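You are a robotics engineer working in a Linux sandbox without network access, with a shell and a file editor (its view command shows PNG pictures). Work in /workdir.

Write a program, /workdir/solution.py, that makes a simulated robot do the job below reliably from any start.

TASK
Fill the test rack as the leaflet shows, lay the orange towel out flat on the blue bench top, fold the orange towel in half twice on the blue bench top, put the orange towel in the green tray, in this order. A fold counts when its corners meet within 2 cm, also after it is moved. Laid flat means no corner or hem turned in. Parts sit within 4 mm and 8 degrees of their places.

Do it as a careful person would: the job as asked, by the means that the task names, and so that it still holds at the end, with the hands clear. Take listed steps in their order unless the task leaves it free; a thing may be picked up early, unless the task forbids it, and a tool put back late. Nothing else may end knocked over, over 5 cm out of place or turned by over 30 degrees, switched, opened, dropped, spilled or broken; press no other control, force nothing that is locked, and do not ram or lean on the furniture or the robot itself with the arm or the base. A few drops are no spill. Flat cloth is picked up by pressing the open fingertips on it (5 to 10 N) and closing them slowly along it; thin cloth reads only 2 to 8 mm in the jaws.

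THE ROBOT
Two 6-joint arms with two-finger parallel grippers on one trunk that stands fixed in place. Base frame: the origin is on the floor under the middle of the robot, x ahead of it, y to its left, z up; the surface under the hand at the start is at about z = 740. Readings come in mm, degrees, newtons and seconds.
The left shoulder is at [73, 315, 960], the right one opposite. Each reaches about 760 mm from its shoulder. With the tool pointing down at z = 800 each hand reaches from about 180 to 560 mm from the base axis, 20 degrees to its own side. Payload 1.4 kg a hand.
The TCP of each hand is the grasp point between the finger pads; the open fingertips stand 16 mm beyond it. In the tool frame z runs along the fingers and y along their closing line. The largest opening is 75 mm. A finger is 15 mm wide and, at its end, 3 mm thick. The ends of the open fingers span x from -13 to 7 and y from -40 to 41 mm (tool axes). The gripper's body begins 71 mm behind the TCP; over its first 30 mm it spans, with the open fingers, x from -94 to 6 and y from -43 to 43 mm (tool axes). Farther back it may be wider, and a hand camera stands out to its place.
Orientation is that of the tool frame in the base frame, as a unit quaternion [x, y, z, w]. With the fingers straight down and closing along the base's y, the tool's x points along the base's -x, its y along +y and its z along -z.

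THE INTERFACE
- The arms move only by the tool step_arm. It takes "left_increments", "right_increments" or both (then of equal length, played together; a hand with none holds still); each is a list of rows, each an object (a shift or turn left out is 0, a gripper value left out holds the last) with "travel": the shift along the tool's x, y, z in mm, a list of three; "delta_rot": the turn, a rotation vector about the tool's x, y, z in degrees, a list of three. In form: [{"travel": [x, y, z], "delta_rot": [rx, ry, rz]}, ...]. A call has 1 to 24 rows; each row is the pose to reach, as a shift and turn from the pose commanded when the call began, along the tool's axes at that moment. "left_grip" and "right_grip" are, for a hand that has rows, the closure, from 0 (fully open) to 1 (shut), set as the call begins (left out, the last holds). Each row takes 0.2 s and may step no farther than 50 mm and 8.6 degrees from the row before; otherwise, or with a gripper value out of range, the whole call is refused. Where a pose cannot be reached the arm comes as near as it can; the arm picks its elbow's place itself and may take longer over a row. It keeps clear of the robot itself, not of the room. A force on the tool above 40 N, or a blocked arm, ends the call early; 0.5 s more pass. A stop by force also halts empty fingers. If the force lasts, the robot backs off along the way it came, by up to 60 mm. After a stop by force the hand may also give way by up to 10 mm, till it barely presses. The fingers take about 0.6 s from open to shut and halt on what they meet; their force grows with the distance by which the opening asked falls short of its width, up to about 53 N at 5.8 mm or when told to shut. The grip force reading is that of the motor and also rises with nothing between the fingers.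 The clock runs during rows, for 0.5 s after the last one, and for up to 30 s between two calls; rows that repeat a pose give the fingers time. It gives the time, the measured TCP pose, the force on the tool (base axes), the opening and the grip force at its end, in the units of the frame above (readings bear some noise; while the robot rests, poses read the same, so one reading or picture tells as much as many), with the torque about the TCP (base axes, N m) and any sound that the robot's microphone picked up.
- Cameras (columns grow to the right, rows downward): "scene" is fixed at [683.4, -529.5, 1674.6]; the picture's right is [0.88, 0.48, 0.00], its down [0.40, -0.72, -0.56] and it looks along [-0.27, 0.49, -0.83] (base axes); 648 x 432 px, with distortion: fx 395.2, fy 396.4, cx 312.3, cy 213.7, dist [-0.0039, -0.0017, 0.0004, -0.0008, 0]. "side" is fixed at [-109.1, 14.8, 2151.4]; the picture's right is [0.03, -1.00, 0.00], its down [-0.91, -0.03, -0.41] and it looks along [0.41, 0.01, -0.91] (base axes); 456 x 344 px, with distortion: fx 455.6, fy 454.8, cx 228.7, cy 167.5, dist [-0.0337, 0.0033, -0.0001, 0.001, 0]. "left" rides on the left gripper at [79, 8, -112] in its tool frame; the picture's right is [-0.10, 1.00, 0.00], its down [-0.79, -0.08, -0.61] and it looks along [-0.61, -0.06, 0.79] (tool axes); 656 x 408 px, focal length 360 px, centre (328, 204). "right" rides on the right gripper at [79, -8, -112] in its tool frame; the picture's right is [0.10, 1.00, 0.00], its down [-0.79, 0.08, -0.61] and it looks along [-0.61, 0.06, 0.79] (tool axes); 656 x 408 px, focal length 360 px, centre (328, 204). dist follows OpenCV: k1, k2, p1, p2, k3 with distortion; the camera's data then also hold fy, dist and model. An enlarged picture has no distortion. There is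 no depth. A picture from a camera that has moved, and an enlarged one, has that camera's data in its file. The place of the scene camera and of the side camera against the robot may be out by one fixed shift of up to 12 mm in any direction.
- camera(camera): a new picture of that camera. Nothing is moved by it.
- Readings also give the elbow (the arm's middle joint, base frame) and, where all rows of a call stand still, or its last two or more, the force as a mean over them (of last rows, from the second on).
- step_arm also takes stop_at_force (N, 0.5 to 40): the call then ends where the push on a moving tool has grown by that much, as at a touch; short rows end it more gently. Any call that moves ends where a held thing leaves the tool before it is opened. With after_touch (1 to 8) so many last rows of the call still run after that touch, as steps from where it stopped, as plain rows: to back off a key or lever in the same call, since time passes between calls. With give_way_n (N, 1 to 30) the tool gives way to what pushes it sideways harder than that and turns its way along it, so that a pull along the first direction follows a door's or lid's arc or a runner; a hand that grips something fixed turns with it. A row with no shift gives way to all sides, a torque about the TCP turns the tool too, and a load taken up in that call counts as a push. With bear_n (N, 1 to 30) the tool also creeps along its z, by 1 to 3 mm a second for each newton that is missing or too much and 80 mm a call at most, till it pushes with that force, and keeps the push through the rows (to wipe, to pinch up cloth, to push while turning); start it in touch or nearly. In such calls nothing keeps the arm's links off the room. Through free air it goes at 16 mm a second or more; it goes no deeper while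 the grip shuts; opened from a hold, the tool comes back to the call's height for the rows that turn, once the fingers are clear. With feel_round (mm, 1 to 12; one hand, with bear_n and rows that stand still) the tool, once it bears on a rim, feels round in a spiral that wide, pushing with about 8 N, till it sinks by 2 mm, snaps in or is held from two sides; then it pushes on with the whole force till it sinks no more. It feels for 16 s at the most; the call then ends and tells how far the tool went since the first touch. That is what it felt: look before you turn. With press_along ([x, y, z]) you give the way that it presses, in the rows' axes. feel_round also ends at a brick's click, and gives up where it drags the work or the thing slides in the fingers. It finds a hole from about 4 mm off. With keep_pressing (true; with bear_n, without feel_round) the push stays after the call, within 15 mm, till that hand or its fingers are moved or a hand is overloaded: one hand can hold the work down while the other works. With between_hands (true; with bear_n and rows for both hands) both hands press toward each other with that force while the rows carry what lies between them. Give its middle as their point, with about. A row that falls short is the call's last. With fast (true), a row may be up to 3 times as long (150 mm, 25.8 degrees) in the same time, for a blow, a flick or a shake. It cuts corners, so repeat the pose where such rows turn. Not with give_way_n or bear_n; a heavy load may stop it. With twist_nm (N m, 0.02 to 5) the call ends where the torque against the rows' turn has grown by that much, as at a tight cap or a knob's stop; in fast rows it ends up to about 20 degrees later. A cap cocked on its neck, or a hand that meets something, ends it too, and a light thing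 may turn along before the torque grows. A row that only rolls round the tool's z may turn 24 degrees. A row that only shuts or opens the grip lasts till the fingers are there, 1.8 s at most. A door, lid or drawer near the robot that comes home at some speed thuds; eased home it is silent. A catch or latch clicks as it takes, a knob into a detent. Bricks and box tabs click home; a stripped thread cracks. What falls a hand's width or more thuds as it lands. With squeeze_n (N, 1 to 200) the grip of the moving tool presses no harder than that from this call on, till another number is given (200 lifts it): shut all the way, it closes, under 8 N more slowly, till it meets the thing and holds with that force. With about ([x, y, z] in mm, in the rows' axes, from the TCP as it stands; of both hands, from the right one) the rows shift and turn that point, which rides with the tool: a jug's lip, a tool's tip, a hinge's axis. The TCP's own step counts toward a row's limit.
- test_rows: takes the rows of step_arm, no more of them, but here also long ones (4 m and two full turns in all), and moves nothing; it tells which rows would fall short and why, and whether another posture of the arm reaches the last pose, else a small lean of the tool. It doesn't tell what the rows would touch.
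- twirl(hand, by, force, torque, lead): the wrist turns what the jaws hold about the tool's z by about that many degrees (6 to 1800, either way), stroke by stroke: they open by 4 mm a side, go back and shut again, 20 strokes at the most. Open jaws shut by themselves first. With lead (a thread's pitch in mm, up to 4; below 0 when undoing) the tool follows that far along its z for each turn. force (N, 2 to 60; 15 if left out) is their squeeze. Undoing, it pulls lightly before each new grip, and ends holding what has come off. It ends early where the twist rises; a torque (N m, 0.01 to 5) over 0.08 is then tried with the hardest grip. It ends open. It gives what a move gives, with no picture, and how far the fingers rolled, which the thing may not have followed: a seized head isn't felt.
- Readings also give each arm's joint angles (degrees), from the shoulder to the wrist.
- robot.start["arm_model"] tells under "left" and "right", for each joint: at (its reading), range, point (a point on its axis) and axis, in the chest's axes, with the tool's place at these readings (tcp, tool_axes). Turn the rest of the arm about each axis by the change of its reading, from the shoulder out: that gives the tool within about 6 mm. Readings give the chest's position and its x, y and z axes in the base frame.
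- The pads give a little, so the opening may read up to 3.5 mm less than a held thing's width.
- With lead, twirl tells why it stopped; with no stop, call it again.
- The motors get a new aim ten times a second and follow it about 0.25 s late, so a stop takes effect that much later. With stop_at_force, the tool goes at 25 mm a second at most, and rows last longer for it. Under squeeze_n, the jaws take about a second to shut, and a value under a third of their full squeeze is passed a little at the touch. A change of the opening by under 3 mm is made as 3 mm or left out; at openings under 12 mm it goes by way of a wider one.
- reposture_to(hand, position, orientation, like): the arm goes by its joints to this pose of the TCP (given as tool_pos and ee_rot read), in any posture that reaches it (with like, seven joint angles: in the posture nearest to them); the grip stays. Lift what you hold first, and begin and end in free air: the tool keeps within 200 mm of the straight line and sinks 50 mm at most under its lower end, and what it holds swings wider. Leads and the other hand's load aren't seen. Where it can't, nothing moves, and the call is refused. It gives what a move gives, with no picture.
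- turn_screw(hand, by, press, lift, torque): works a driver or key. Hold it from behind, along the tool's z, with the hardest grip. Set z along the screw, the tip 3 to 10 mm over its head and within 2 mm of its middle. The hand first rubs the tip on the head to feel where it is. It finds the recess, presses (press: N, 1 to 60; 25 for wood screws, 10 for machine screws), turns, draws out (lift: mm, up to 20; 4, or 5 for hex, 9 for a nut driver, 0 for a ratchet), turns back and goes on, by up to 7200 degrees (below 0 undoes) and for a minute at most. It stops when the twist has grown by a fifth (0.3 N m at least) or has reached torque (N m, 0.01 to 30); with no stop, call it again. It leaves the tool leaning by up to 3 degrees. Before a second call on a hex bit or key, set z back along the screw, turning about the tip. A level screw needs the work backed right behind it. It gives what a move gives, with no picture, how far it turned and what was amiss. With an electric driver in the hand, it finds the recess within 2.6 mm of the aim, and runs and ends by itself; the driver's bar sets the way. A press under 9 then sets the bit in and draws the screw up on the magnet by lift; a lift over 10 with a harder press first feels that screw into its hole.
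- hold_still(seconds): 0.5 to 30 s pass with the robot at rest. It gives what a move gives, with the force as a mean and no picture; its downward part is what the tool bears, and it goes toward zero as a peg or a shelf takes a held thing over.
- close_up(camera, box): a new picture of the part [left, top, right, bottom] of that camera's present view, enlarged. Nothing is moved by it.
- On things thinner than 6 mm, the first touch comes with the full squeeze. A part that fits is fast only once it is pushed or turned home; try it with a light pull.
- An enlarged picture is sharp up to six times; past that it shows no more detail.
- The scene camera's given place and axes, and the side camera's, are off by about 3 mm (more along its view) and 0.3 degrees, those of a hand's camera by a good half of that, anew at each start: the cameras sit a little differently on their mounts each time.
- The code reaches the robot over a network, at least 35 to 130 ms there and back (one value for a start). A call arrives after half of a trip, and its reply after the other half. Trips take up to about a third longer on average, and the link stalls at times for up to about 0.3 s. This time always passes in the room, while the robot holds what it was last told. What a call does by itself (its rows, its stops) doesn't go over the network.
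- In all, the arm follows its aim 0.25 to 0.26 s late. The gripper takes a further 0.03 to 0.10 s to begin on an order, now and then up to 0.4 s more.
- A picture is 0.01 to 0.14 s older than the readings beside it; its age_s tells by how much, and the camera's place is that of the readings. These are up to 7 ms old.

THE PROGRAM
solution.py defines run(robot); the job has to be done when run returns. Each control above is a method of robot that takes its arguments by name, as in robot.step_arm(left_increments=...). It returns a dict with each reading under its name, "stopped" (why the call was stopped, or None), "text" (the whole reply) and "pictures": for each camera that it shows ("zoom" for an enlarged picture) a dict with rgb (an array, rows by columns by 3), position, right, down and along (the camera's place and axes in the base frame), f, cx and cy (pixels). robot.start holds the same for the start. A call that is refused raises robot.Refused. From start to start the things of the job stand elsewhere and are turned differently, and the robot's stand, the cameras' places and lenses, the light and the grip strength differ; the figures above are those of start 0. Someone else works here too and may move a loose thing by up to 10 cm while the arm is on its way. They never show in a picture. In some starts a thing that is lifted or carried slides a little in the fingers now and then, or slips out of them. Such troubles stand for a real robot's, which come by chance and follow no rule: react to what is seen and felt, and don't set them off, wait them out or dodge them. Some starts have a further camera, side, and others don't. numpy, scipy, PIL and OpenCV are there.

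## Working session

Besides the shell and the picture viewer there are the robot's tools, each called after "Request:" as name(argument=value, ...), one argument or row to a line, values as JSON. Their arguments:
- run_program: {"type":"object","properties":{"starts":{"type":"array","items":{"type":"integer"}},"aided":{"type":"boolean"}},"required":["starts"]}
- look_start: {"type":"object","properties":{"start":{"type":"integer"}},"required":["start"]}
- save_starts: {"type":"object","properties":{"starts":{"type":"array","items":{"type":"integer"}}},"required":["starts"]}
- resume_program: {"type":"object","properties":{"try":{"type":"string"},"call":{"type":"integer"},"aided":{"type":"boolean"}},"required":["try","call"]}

Start 0 reads:
time: 0.0
left_tool_pos: [209.8, 516.3, 970.1]
left_ee_rot: [-0.005, 1.0, 0.003, -0.002]
left_ft_force: [0.3, -0.6, 0.3]
left_moment: [-0.01, 0.0, 0.0]
left_grip_width: 75.0
left_gripper_force: 0.1
left_joint angles: [-48.0, 4.0, 0.0, 102.8, 73.1, 90.4, -47.4]
left_elbow: [86.1, 328.0, 1222.8]
right_tool_pos: [268.5, -41.0, 973.1]
right_ee_rot: [-0.006, 1.0, 0.0, 0.001]
right_ft_force: [0.9, 0.0, 0.6]
right_moment: [0.03, -0.01, -0.02]
right_grip_width: 75.0
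right_gripper_force: 0.0
right_joint angles: [45.8, 19.9, 0.0, 82.7, 77.4, 90.1, 45.1]
right_elbow: [135.8, -220.8, 1208.0]
chest position: [-0.1, -0.1, 960.1]
chest axes: [[1.0, -0.0004, 0.0], [0.0004, 1.0, 0.0], [0.0, 0.0, 1.0]]
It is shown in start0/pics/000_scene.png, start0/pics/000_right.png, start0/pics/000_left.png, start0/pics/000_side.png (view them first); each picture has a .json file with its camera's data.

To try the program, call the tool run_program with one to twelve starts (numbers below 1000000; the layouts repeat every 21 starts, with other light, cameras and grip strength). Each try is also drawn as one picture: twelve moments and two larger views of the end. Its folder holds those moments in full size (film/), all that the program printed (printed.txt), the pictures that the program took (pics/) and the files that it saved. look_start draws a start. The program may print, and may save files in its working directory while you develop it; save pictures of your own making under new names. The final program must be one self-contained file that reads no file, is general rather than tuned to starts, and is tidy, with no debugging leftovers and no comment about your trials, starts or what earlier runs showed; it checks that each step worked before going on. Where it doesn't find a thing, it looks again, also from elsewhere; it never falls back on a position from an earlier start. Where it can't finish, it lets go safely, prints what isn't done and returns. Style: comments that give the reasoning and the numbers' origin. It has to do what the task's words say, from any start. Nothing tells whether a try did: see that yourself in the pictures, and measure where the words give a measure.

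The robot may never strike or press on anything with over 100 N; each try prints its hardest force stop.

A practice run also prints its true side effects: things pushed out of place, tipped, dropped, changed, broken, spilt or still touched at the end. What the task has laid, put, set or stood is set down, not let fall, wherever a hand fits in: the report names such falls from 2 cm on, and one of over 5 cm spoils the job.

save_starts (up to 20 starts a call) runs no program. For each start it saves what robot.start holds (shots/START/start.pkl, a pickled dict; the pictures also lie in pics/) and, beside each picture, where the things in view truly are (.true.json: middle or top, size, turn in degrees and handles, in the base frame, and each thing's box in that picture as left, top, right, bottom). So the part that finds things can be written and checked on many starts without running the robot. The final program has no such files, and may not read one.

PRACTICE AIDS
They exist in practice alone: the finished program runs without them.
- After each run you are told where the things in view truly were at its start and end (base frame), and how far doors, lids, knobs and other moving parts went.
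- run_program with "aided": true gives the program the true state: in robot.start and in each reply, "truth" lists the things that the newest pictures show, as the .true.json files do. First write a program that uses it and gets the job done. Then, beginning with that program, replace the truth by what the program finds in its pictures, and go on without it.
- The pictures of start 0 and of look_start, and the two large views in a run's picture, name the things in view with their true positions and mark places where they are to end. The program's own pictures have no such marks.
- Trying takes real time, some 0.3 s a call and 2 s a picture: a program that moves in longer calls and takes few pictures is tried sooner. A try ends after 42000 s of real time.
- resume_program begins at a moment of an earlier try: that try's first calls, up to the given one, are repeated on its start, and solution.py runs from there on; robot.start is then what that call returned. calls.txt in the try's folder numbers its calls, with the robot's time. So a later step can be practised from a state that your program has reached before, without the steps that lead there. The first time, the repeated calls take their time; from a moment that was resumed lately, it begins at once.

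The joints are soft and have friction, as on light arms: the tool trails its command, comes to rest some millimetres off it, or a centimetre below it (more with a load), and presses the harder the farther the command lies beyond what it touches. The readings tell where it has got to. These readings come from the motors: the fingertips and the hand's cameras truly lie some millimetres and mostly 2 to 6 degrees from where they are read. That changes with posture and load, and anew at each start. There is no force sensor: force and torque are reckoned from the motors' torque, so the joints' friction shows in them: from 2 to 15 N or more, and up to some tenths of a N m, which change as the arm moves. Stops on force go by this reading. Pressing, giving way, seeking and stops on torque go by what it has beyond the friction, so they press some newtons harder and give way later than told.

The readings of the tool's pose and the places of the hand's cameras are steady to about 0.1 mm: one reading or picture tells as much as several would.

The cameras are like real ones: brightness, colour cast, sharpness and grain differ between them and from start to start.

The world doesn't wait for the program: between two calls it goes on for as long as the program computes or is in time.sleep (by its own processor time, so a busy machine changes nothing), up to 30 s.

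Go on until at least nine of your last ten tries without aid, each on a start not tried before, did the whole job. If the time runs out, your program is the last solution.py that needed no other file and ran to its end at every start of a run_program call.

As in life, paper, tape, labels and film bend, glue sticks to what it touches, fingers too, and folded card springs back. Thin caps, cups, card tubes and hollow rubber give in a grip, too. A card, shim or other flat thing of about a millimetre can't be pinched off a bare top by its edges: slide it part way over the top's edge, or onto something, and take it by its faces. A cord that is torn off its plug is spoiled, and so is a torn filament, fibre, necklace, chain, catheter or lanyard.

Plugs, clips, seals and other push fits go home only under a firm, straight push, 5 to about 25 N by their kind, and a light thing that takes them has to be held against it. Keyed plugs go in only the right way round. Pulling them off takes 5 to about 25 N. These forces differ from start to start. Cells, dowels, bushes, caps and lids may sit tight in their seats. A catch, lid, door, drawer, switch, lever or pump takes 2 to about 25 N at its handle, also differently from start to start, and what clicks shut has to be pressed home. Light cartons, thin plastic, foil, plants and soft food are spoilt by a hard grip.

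```bash
cd /workdir; ls -laR . | head -50; cat start0/pics/*.json; nproc; free -g; python3 -c "import sys,numpy,scipy,cv2,PIL;print(sys.version,numpy.__version__,scipy.__version__,cv2.__version__,PIL.__version__)"
```

```text
.:
total 16
drwxr-xr-x  4 agent agent 4096 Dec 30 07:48 .
drwxr-xr-x 22 root  root  4096 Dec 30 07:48 ..
drwxr-xr-x  2 agent agent 4096 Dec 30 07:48 pics
drwxr-xr-x  3 agent agent 4096 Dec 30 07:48 start0

./pics:
total 8
drwxr-xr-x 2 agent agent 4096 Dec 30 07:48 .
drwxr-xr-x 4 agent agent 4096 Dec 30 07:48 ..

./start0:
total 12
drwxr-xr-x 3 agent agent 4096 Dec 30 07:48 .
drwxr-xr-x 4 agent agent 4096 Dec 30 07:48 ..
drwxr-xr-x 2 agent agent 4096 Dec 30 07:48 pics

./start0/pics:
total 1328
drwxr-xr-x 2 agent agent   4096 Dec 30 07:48 .
drwxr-xr-x 3 agent agent   4096 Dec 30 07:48 ..
-rw-r--r-- 1 agent agent    195 Jan  1  1970 000_left.json
-rw-r--r-- 1 agent agent 339345 Jan  1  1970 000_left.png
-rw-r--r-- 1 agent agent    195 Jan  1  1970 000_right.json
-rw-r--r-- 1 agent agent 313564 Jan  1  1970 000_right.png
-rw-r--r-- 1 agent agent    275 Jan  1  1970 000_scene.json
-rw-r--r-- 1 agent agent 451249 Jan  1  1970 000_scene.png
-rw-r--r-- 1 agent agent    272 Jan  1  1970 000_side.json
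-rw-r--r-- 1 agent agent 221303 Jan  1  1970 000_side.png
{"position": [131.1, 522.1, 1083.4], "right": [0.087, 0.9962, 0.006], "down": [0.7903, -0.0726, 0.6084], "along": [0.6065, -0.0482, -0.7936], "f": 360.4, "cx": 328.0, "cy": 204.0, "age_s": 0.023}{"position": [188.9, -50.2, 1085.9], "right": [-0.109, 0.9941, -0.0008], "down": [0.7856, 0.0867, 0.6126], "along": [0.609, 0.0661, -0.7904], "f": 360.4, "cx": 328.0, "cy": 204.0, "age_s": 0.031}{"position": [683.4, -529.5, 1674.6], "right": [0.8765, 0.4815, 0.0], "down": [0.3981, -0.7247, -0.5625], "along": [-0.2708, 0.493, -0.8268], "f": 395.2, "cx": 312.3, "cy": 213.7, "fy": 396.4, "dist": [-0.0039, -0.0017, 0.0004, -0.0008, 0], "model": "radial", "age_s": 0.043}{"position": [-109.1, 14.8, 2151.4], "right": [0.0284, -0.9996, 0.0], "down": [-0.9139, -0.026, -0.4052], "along": [0.405, 0.0115, -0.9142], "f": 455.6, "cx": 228.7, "cy": 167.5, "fy": 454.8, "dist": [-0.0337, 0.0033, -0.0001, 0.001, 0], "model": "radial", "age_s": 0.033}2
               total        used        free      shared  buff/cache   available
Mem:               3           0           3           0           0           3
Swap:              0           0           0
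3.13.15 (main, Aug  5 2026, 12:25:43) [GCC 15.3.0] 2.3.5 1.16.1 4.12.0 12.3.0
```

View /workdir/start0/pics/000_scene.png

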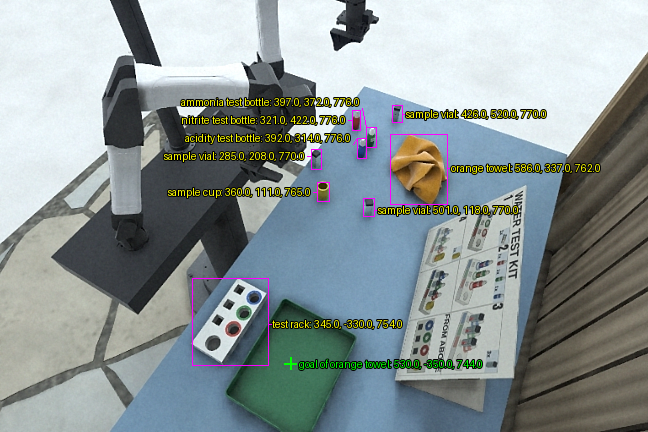

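View /workdir/start0/pics/000_right.png

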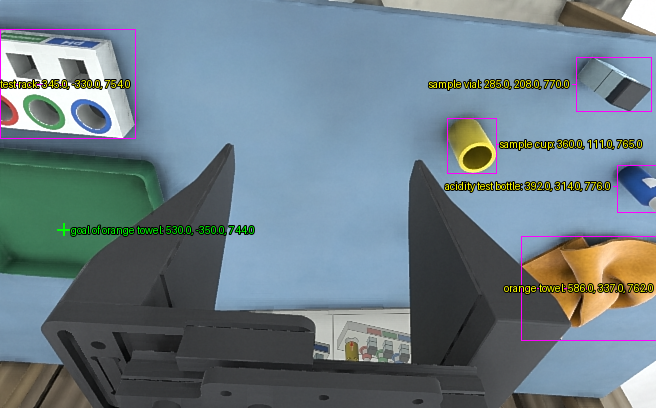

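View /workdir/start0/pics/000_left.png

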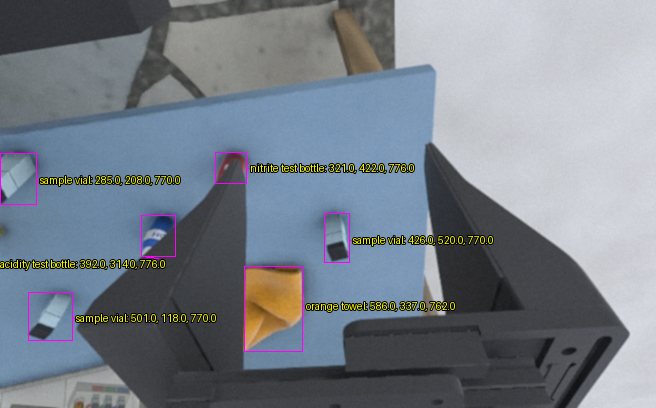

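View /workdir/start0/pics/000_side.png

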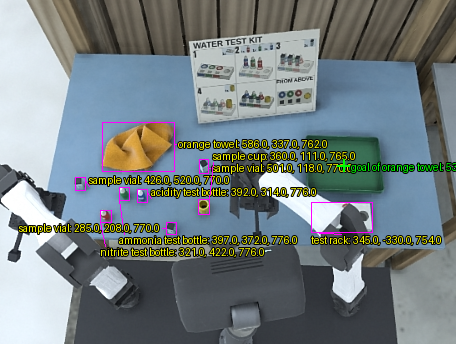

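Request:
save_starts(
  starts=[0,1,2,3,4,5,6,7,8,9,10,11,12,13,14,15,16,17,18,19],
)

```text
shots/0: start.pkl, pics/000_scene.true.json, pics/000_right.true.json, pics/000_left.true.json, pics/000_side.true.json
shots/1: start.pkl, pics/000_scene.true.json, pics/000_right.true.json, pics/000_left.true.json, pics/000_side.true.json
shots/2: start.pkl, pics/000_scene.true.json, pics/000_right.true.json, pics/000_left.true.json, pics/000_side.true.json
shots/3: start.pkl, pics/000_scene.true.json, pics/000_right.true.json, pics/000_left.true.json, pics/000_side.true.json
shots/4: start.pkl, pics/000_scene.true.json, pics/000_right.true.json, pics/000_left.true.json, pics/000_side.true.json
shots/5: start.pkl, pics/000_scene.true.json, pics/000_right.true.json, pics/000_left.true.json, pics/000_side.true.json
shots/6: start.pkl, pics/000_scene.true.json, pics/000_right.true.json, pics/000_left.true.json, pics/000_side.true.json
shots/7: start.pkl, pics/000_scene.true.json, pics/000_right.true.json, pics/000_left.true.json, pics/000_side.true.json
shots/8: start.pkl, pics/000_scene.true.json, pics/000_right.true.json, pics/000_left.true.json, pics/000_side.true.json
shots/9: start.pkl, pics/000_scene.true.json, pics/000_right.true.json, pics/000_left.true.json, pics/000_side.true.json
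shots/10: start.pkl, pics/000_scene.true.json, pics/000_right.true.json, pics/000_left.true.json, pics/000_side.true.json
shots/11: start.pkl, pics/000_scene.true.json, pics/000_right.true.json, pics/000_left.true.json, pics/000_side.true.json
shots/12: start.pkl, pics/000_scene.true.json, pics/000_right.true.json, pics/000_left.true.json, pics/000_side.true.json
shots/13: start.pkl, pics/000_scene.true.json, pics/000_right.true.json, pics/000_left.true.json, pics/000_side.true.json
shots/14: start.pkl, pics/000_scene.true.json, pics/000_right.true.json, pics/000_left.true.json, pics/000_side.true.json
shots/15: start.pkl, pics/000_scene.true.json, pics/000_right.true.json, pics/000_left.true.json, pics/000_side.true.json
shots/16: start.pkl, pics/000_scene.true.json, pics/000_right.true.json, pics/000_left.true.json, pics/000_side.true.json
shots/17: start.pkl, pics/000_scene.true.json, pics/000_right.true.json, pics/000_left.true.json, pics/000_side.true.json
shots/18: start.pkl, pics/000_scene.true.json, pics/000_right.true.json, pics/000_left.true.json, pics/000_side.true.json
shots/19: start.pkl, pics/000_scene.true.json, pics/000_right.true.json, pics/000_left.true.json, pics/000_side.true.json
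```

```bash
cd /workdir; ls shots shots/0 shots/0/pics; cat shots/0/pics/000_scene.true.json
```

```text
shots:
0
1
10
11
12
13
14
15
16
17
18
19
2
3
4
5
6
7
8
9

shots/0:
pics
start.pkl

shots/0/pics:
000_left.json
000_left.png
000_left.true.json
000_right.json
000_right.png
000_right.true.json
000_scene.json
000_scene.png
000_scene.true.json
000_side.json
000_side.png
000_side.true.json
{"time_s": 0.0, "things": [{"name": "acidity test bottle", "centre": [392.0, 314.0, 776.0], "size": [25.0, 25.0, 72.0], "yaw": -128.0, "tilt": 0, "foot_top_z": [740.0, 812.0], "box": [357, 138, 366, 158]}, {"name": "sample vial", "centre": [426.0, 520.0, 770.0], "size": [21.0, 21.0, 60.0], "yaw": -171.0, "tilt": 0, "foot_top_z": [740.0, 800.0], "box": [392, 105, 402, 122]}, {"name": "ammonia test bottle", "centre": [397.0, 372.0, 776.0], "size": [25.0, 25.0, 72.0], "yaw": 100.0, "tilt": 0, "foot_top_z": [740.0, 812.0], "box": [366, 127, 376, 147]}, {"name": "sample vial", "centre": [285.0, 208.0, 770.0], "size": [21.0, 21.0, 60.0], "yaw": -103.0, "tilt": 0, "foot_top_z": [740.0, 800.0], "box": [311, 149, 321, 169]}, {"name": "nitrite test bottle", "centre": [321.0, 422.0, 776.0], "size": [25.0, 25.0, 72.0], "yaw": -164.0, "tilt": 0, "foot_top_z": [740.0, 812.0], "box": [352, 110, 360, 130]}, {"name": "sample vial", "centre": [501.0, 118.0, 770.0], "size": [21.0, 21.0, 60.0], "yaw": 124.0, "tilt": 0, "foot_top_z": [740.0, 800.0], "box": [363, 198, 374, 216]}, {"name": "sample cup", "centre": [360.0, 111.0, 765.0], "size": [34.0, 34.0, 50.0], "yaw": 174.0, "tilt": 0, "foot_top_z": [740.0, 790.0], "box": [317, 182, 329, 201]}, {"name": "orange towel", "centre": [586.0, 337.0, 762.0], "corners": [[653.0, 234.0, 743.0], [605.0, 432.0, 753.0], [497.0, 459.0, 757.0], [509.0, 291.0, 753.0]],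 "top_z": 816.0, "own_corners": [[588.0, 374.0, 743.0], [655.0, 268.0, 744.0], [582.0, 230.0, 769.0], [496.0, 429.0, 743.0]], "lies_open": 0.29, "box": [390, 134, 447, 204]}, {"name": "blue bench top", "top": [615.0, -10.0, 740.0], "size": [1280.0, 700.0], "yaw": -90.0}, {"name": "green tray", "top": [530.0, -350.0, 744.0], "size": [238.0, 188.0], "yaw": -90.0}, {"name": "test rack", "centre": [345.0, -330.0, 754.0], "size": [186.0, 86.0, 28.0], "yaw": -90.0, "tilt": 0, "foot_top_z": [740.0, 768.0], "box": [192, 278, 268, 365]}]}
```

```bash
cd /workdir; ls; python3 - <<'E'
import pickle,json,numpy as np
s=pickle.load(open('shots/0/start.pkl','rb'))
for k,v in s.items():
    if k=='pictures':
        for c,p in v.items(): print(c,{a:(b.shape if hasattr(b,'shape') and b.size>9 else b) for a,b in p.items()})
    else: print(k,v)
E
```

```text
pics
shots
start0
stopped None
text time: 0.0
left_tool_pos: [209.8, 516.3, 970.1]
left_ee_rot: [-0.005, 1.0, 0.003, -0.002]
left_ft_force: [0.3, -0.6, 0.3]
left_moment: [-0.01, 0.0, 0.0]
left_grip_width: 75.0
left_gripper_force: 0.1
left_joint angles: [-48.0, 4.0, 0.0, 102.8, 73.1, 90.4, -47.4]
left_elbow: [86.1, 328.0, 1222.8]
right_tool_pos: [268.5, -41.0, 973.1]
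right_ee_rot: [-0.006, 1.0, 0.0, 0.001]
right_ft_force: [0.9, 0.0, 0.6]
right_moment: [0.03, -0.01, -0.02]
right_grip_width: 75.0
right_gripper_force: 0.0
right_joint angles: [45.8, 19.9, 0.0, 82.7, 77.4, 90.1, 45.1]
right_elbow: [135.8, -220.8, 1208.0]
chest position: [-0.1, -0.1, 960.1]
chest axes: [[1.0, -0.0004, 0.0], [0.0004, 1.0, 0.0], [0.0, 0.0, 1.0]]
time 0.0
left_tool_pos [209.8, 516.3, 970.1]
left_ee_rot [-0.005, 1.0, 0.003, -0.002]
left_ft_force [0.3, -0.6, 0.3]
left_moment [-0.01, 0.0, 0.0]
left_grip_width 75.0
left_gripper_force 0.1
left_joint angles [-48.0, 4.0, 0.0, 102.8, 73.1, 90.4, -47.4]
left_elbow [86.1, 328.0, 1222.8]
right_tool_pos [268.5, -41.0, 973.1]
right_ee_rot [-0.006, 1.0, 0.0, 0.001]
right_ft_force [0.9, 0.0, 0.6]
right_moment [0.03, -0.01, -0.02]
right_grip_width 75.0
right_gripper_force 0.0
right_joint angles [45.8, 19.9, 0.0, 82.7, 77.4, 90.1, 45.1]
right_elbow [135.8, -220.8, 1208.0]
chest position [-0.1, -0.1, 960.1]
chest axes [[1.0, -0.0004, 0.0], [0.0004, 1.0, 0.0], [0.0, 0.0, 1.0]]
scene {'position': array([ 683.4, -529.5, 1674.6]), 'right': array([0.8765, 0.4815, 0.    ]), 'down': array([ 0.3981, -0.7247, -0.5625]), 'along': array([-0.2708,  0.493 , -0.8268]), 'f': 395.2, 'cx': 312.3, 'cy': 213.7, 'fy': 396.4, 'dist': array([-0.0039, -0.0017,  0.0004, -0.0008,  0.    ]), 'model': 'radial', 'age_s': 0.043, 'rgb': (432, 648, 3)}
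right {'position': array([ 188.9,  -50.2, 1085.9]), 'right': array([-1.090e-01,  9.941e-01, -8.000e-04]), 'down': array([0.7856, 0.0867, 0.6126]), 'along': array([ 0.609 ,  0.0661, -0.7904]), 'f': 360.4, 'cx': 328.0, 'cy': 204.0, 'age_s': 0.031, 'rgb': (408, 656, 3)}
left {'position': array([ 131.1,  522.1, 1083.4]), 'right': array([0.087 , 0.9962, 0.006 ]), 'down': array([ 0.7903, -0.0726,  0.6084]), 'along': array([ 0.6065, -0.0482, -0.7936]), 'f': 360.4, 'cx': 328.0, 'cy': 204.0, 'age_s': 0.023, 'rgb': (408, 656, 3)}
side {'position': array([-109.1,   14.8, 2151.4]), 'right': array([ 0.0284, -0.9996,  0.    ]), 'down': array([-0.9139, -0.026 , -0.4052]), 'along': array([ 0.405 ,  0.0115, -0.9142]), 'f': 455.6, 'cx': 228.7, 'cy': 167.5, 'fy': 454.8, 'dist': array([-0.0337,  0.0033, -0.0001,  0.001 ,  0.    ]), 'model': 'radial', 'age_s': 0.033, 'rgb': (344, 456, 3)}
arm_model {'left': {'at': [-48.02, 3.97, 0.0, 102.77, 73.12, 90.42, -47.37], 'range': [[-148.0, 173.0], [-88.0, 118.0], [0.0, 0.0], [2.0, 175.0], [-88.0, 88.0], [2.0, 178.0], [-118.0, 118.0]], 'point': [[60.0, 300.0, -40.9], [73.4, 314.9, 0.0], [73.4, 314.9, 0.0], [85.6, 328.4, 263.4], [254.1, 515.7, 250.2], [280.6, 545.2, 176.3], [254.1, 516.1, 140.9]], 'axis': [[0.0, 0.0, -1.0], [-0.7434, 0.6689, 0.0], [0.0, 0.0, 0.0], [-0.7434, 0.6689, 0.0], [-0.7434, 0.6689, 0.0], [0.6689, 0.7434, 0.0023], [0.0039, -0.0066, 1.0]], 'slides': [False, False, False, False, False, False, False], 'tcp': [209.6, 516.4, 10.1], 'tool_axes': [[-0.9999, -0.0113, 0.0038], [-0.0113, 0.9999, 0.0067], [-0.0039, 0.0066, -1.0]]}, 'right': {'at': [45.83, 19.9, 0.0, 82.68, 77.4, 90.06, 45.11], 'range': [[-148.0, 173.0], [-88.0, 118.0], [0.0, 0.0], [2.0, 175.0], [-88.0, 88.0], [2.0, 178.0], [-118.0, 118.0]], 'point': [[60.0, -300.0, -40.9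], [73.9, -285.6, 0.0], [73.9, -285.6, 0.0], [136.5, -221.2, 248.2], [312.2, -40.3, 253.4], [339.8, -11.9, 179.5], [312.3, -40.3, 144.1]], 'axis': [[0.0, 0.0, 1.0], [-0.7173, 0.6967, 0.0], [0.0, 0.0, 0.0], [-0.7173, 0.6967, 0.0], [-0.7173, 0.6967, 0.0], [-0.6967, -0.7173, -0.0003], [0.001, -0.0005, -1.0]], 'slides': [False, False, False, False, False, False, False], 'tcp': [268.4, -40.9, 13.1], 'tool_axes': [[-0.9999, -0.0126, -0.001], [-0.0126, 0.9999, -0.0005], [0.001, -0.0005, -1.0]]}}
```

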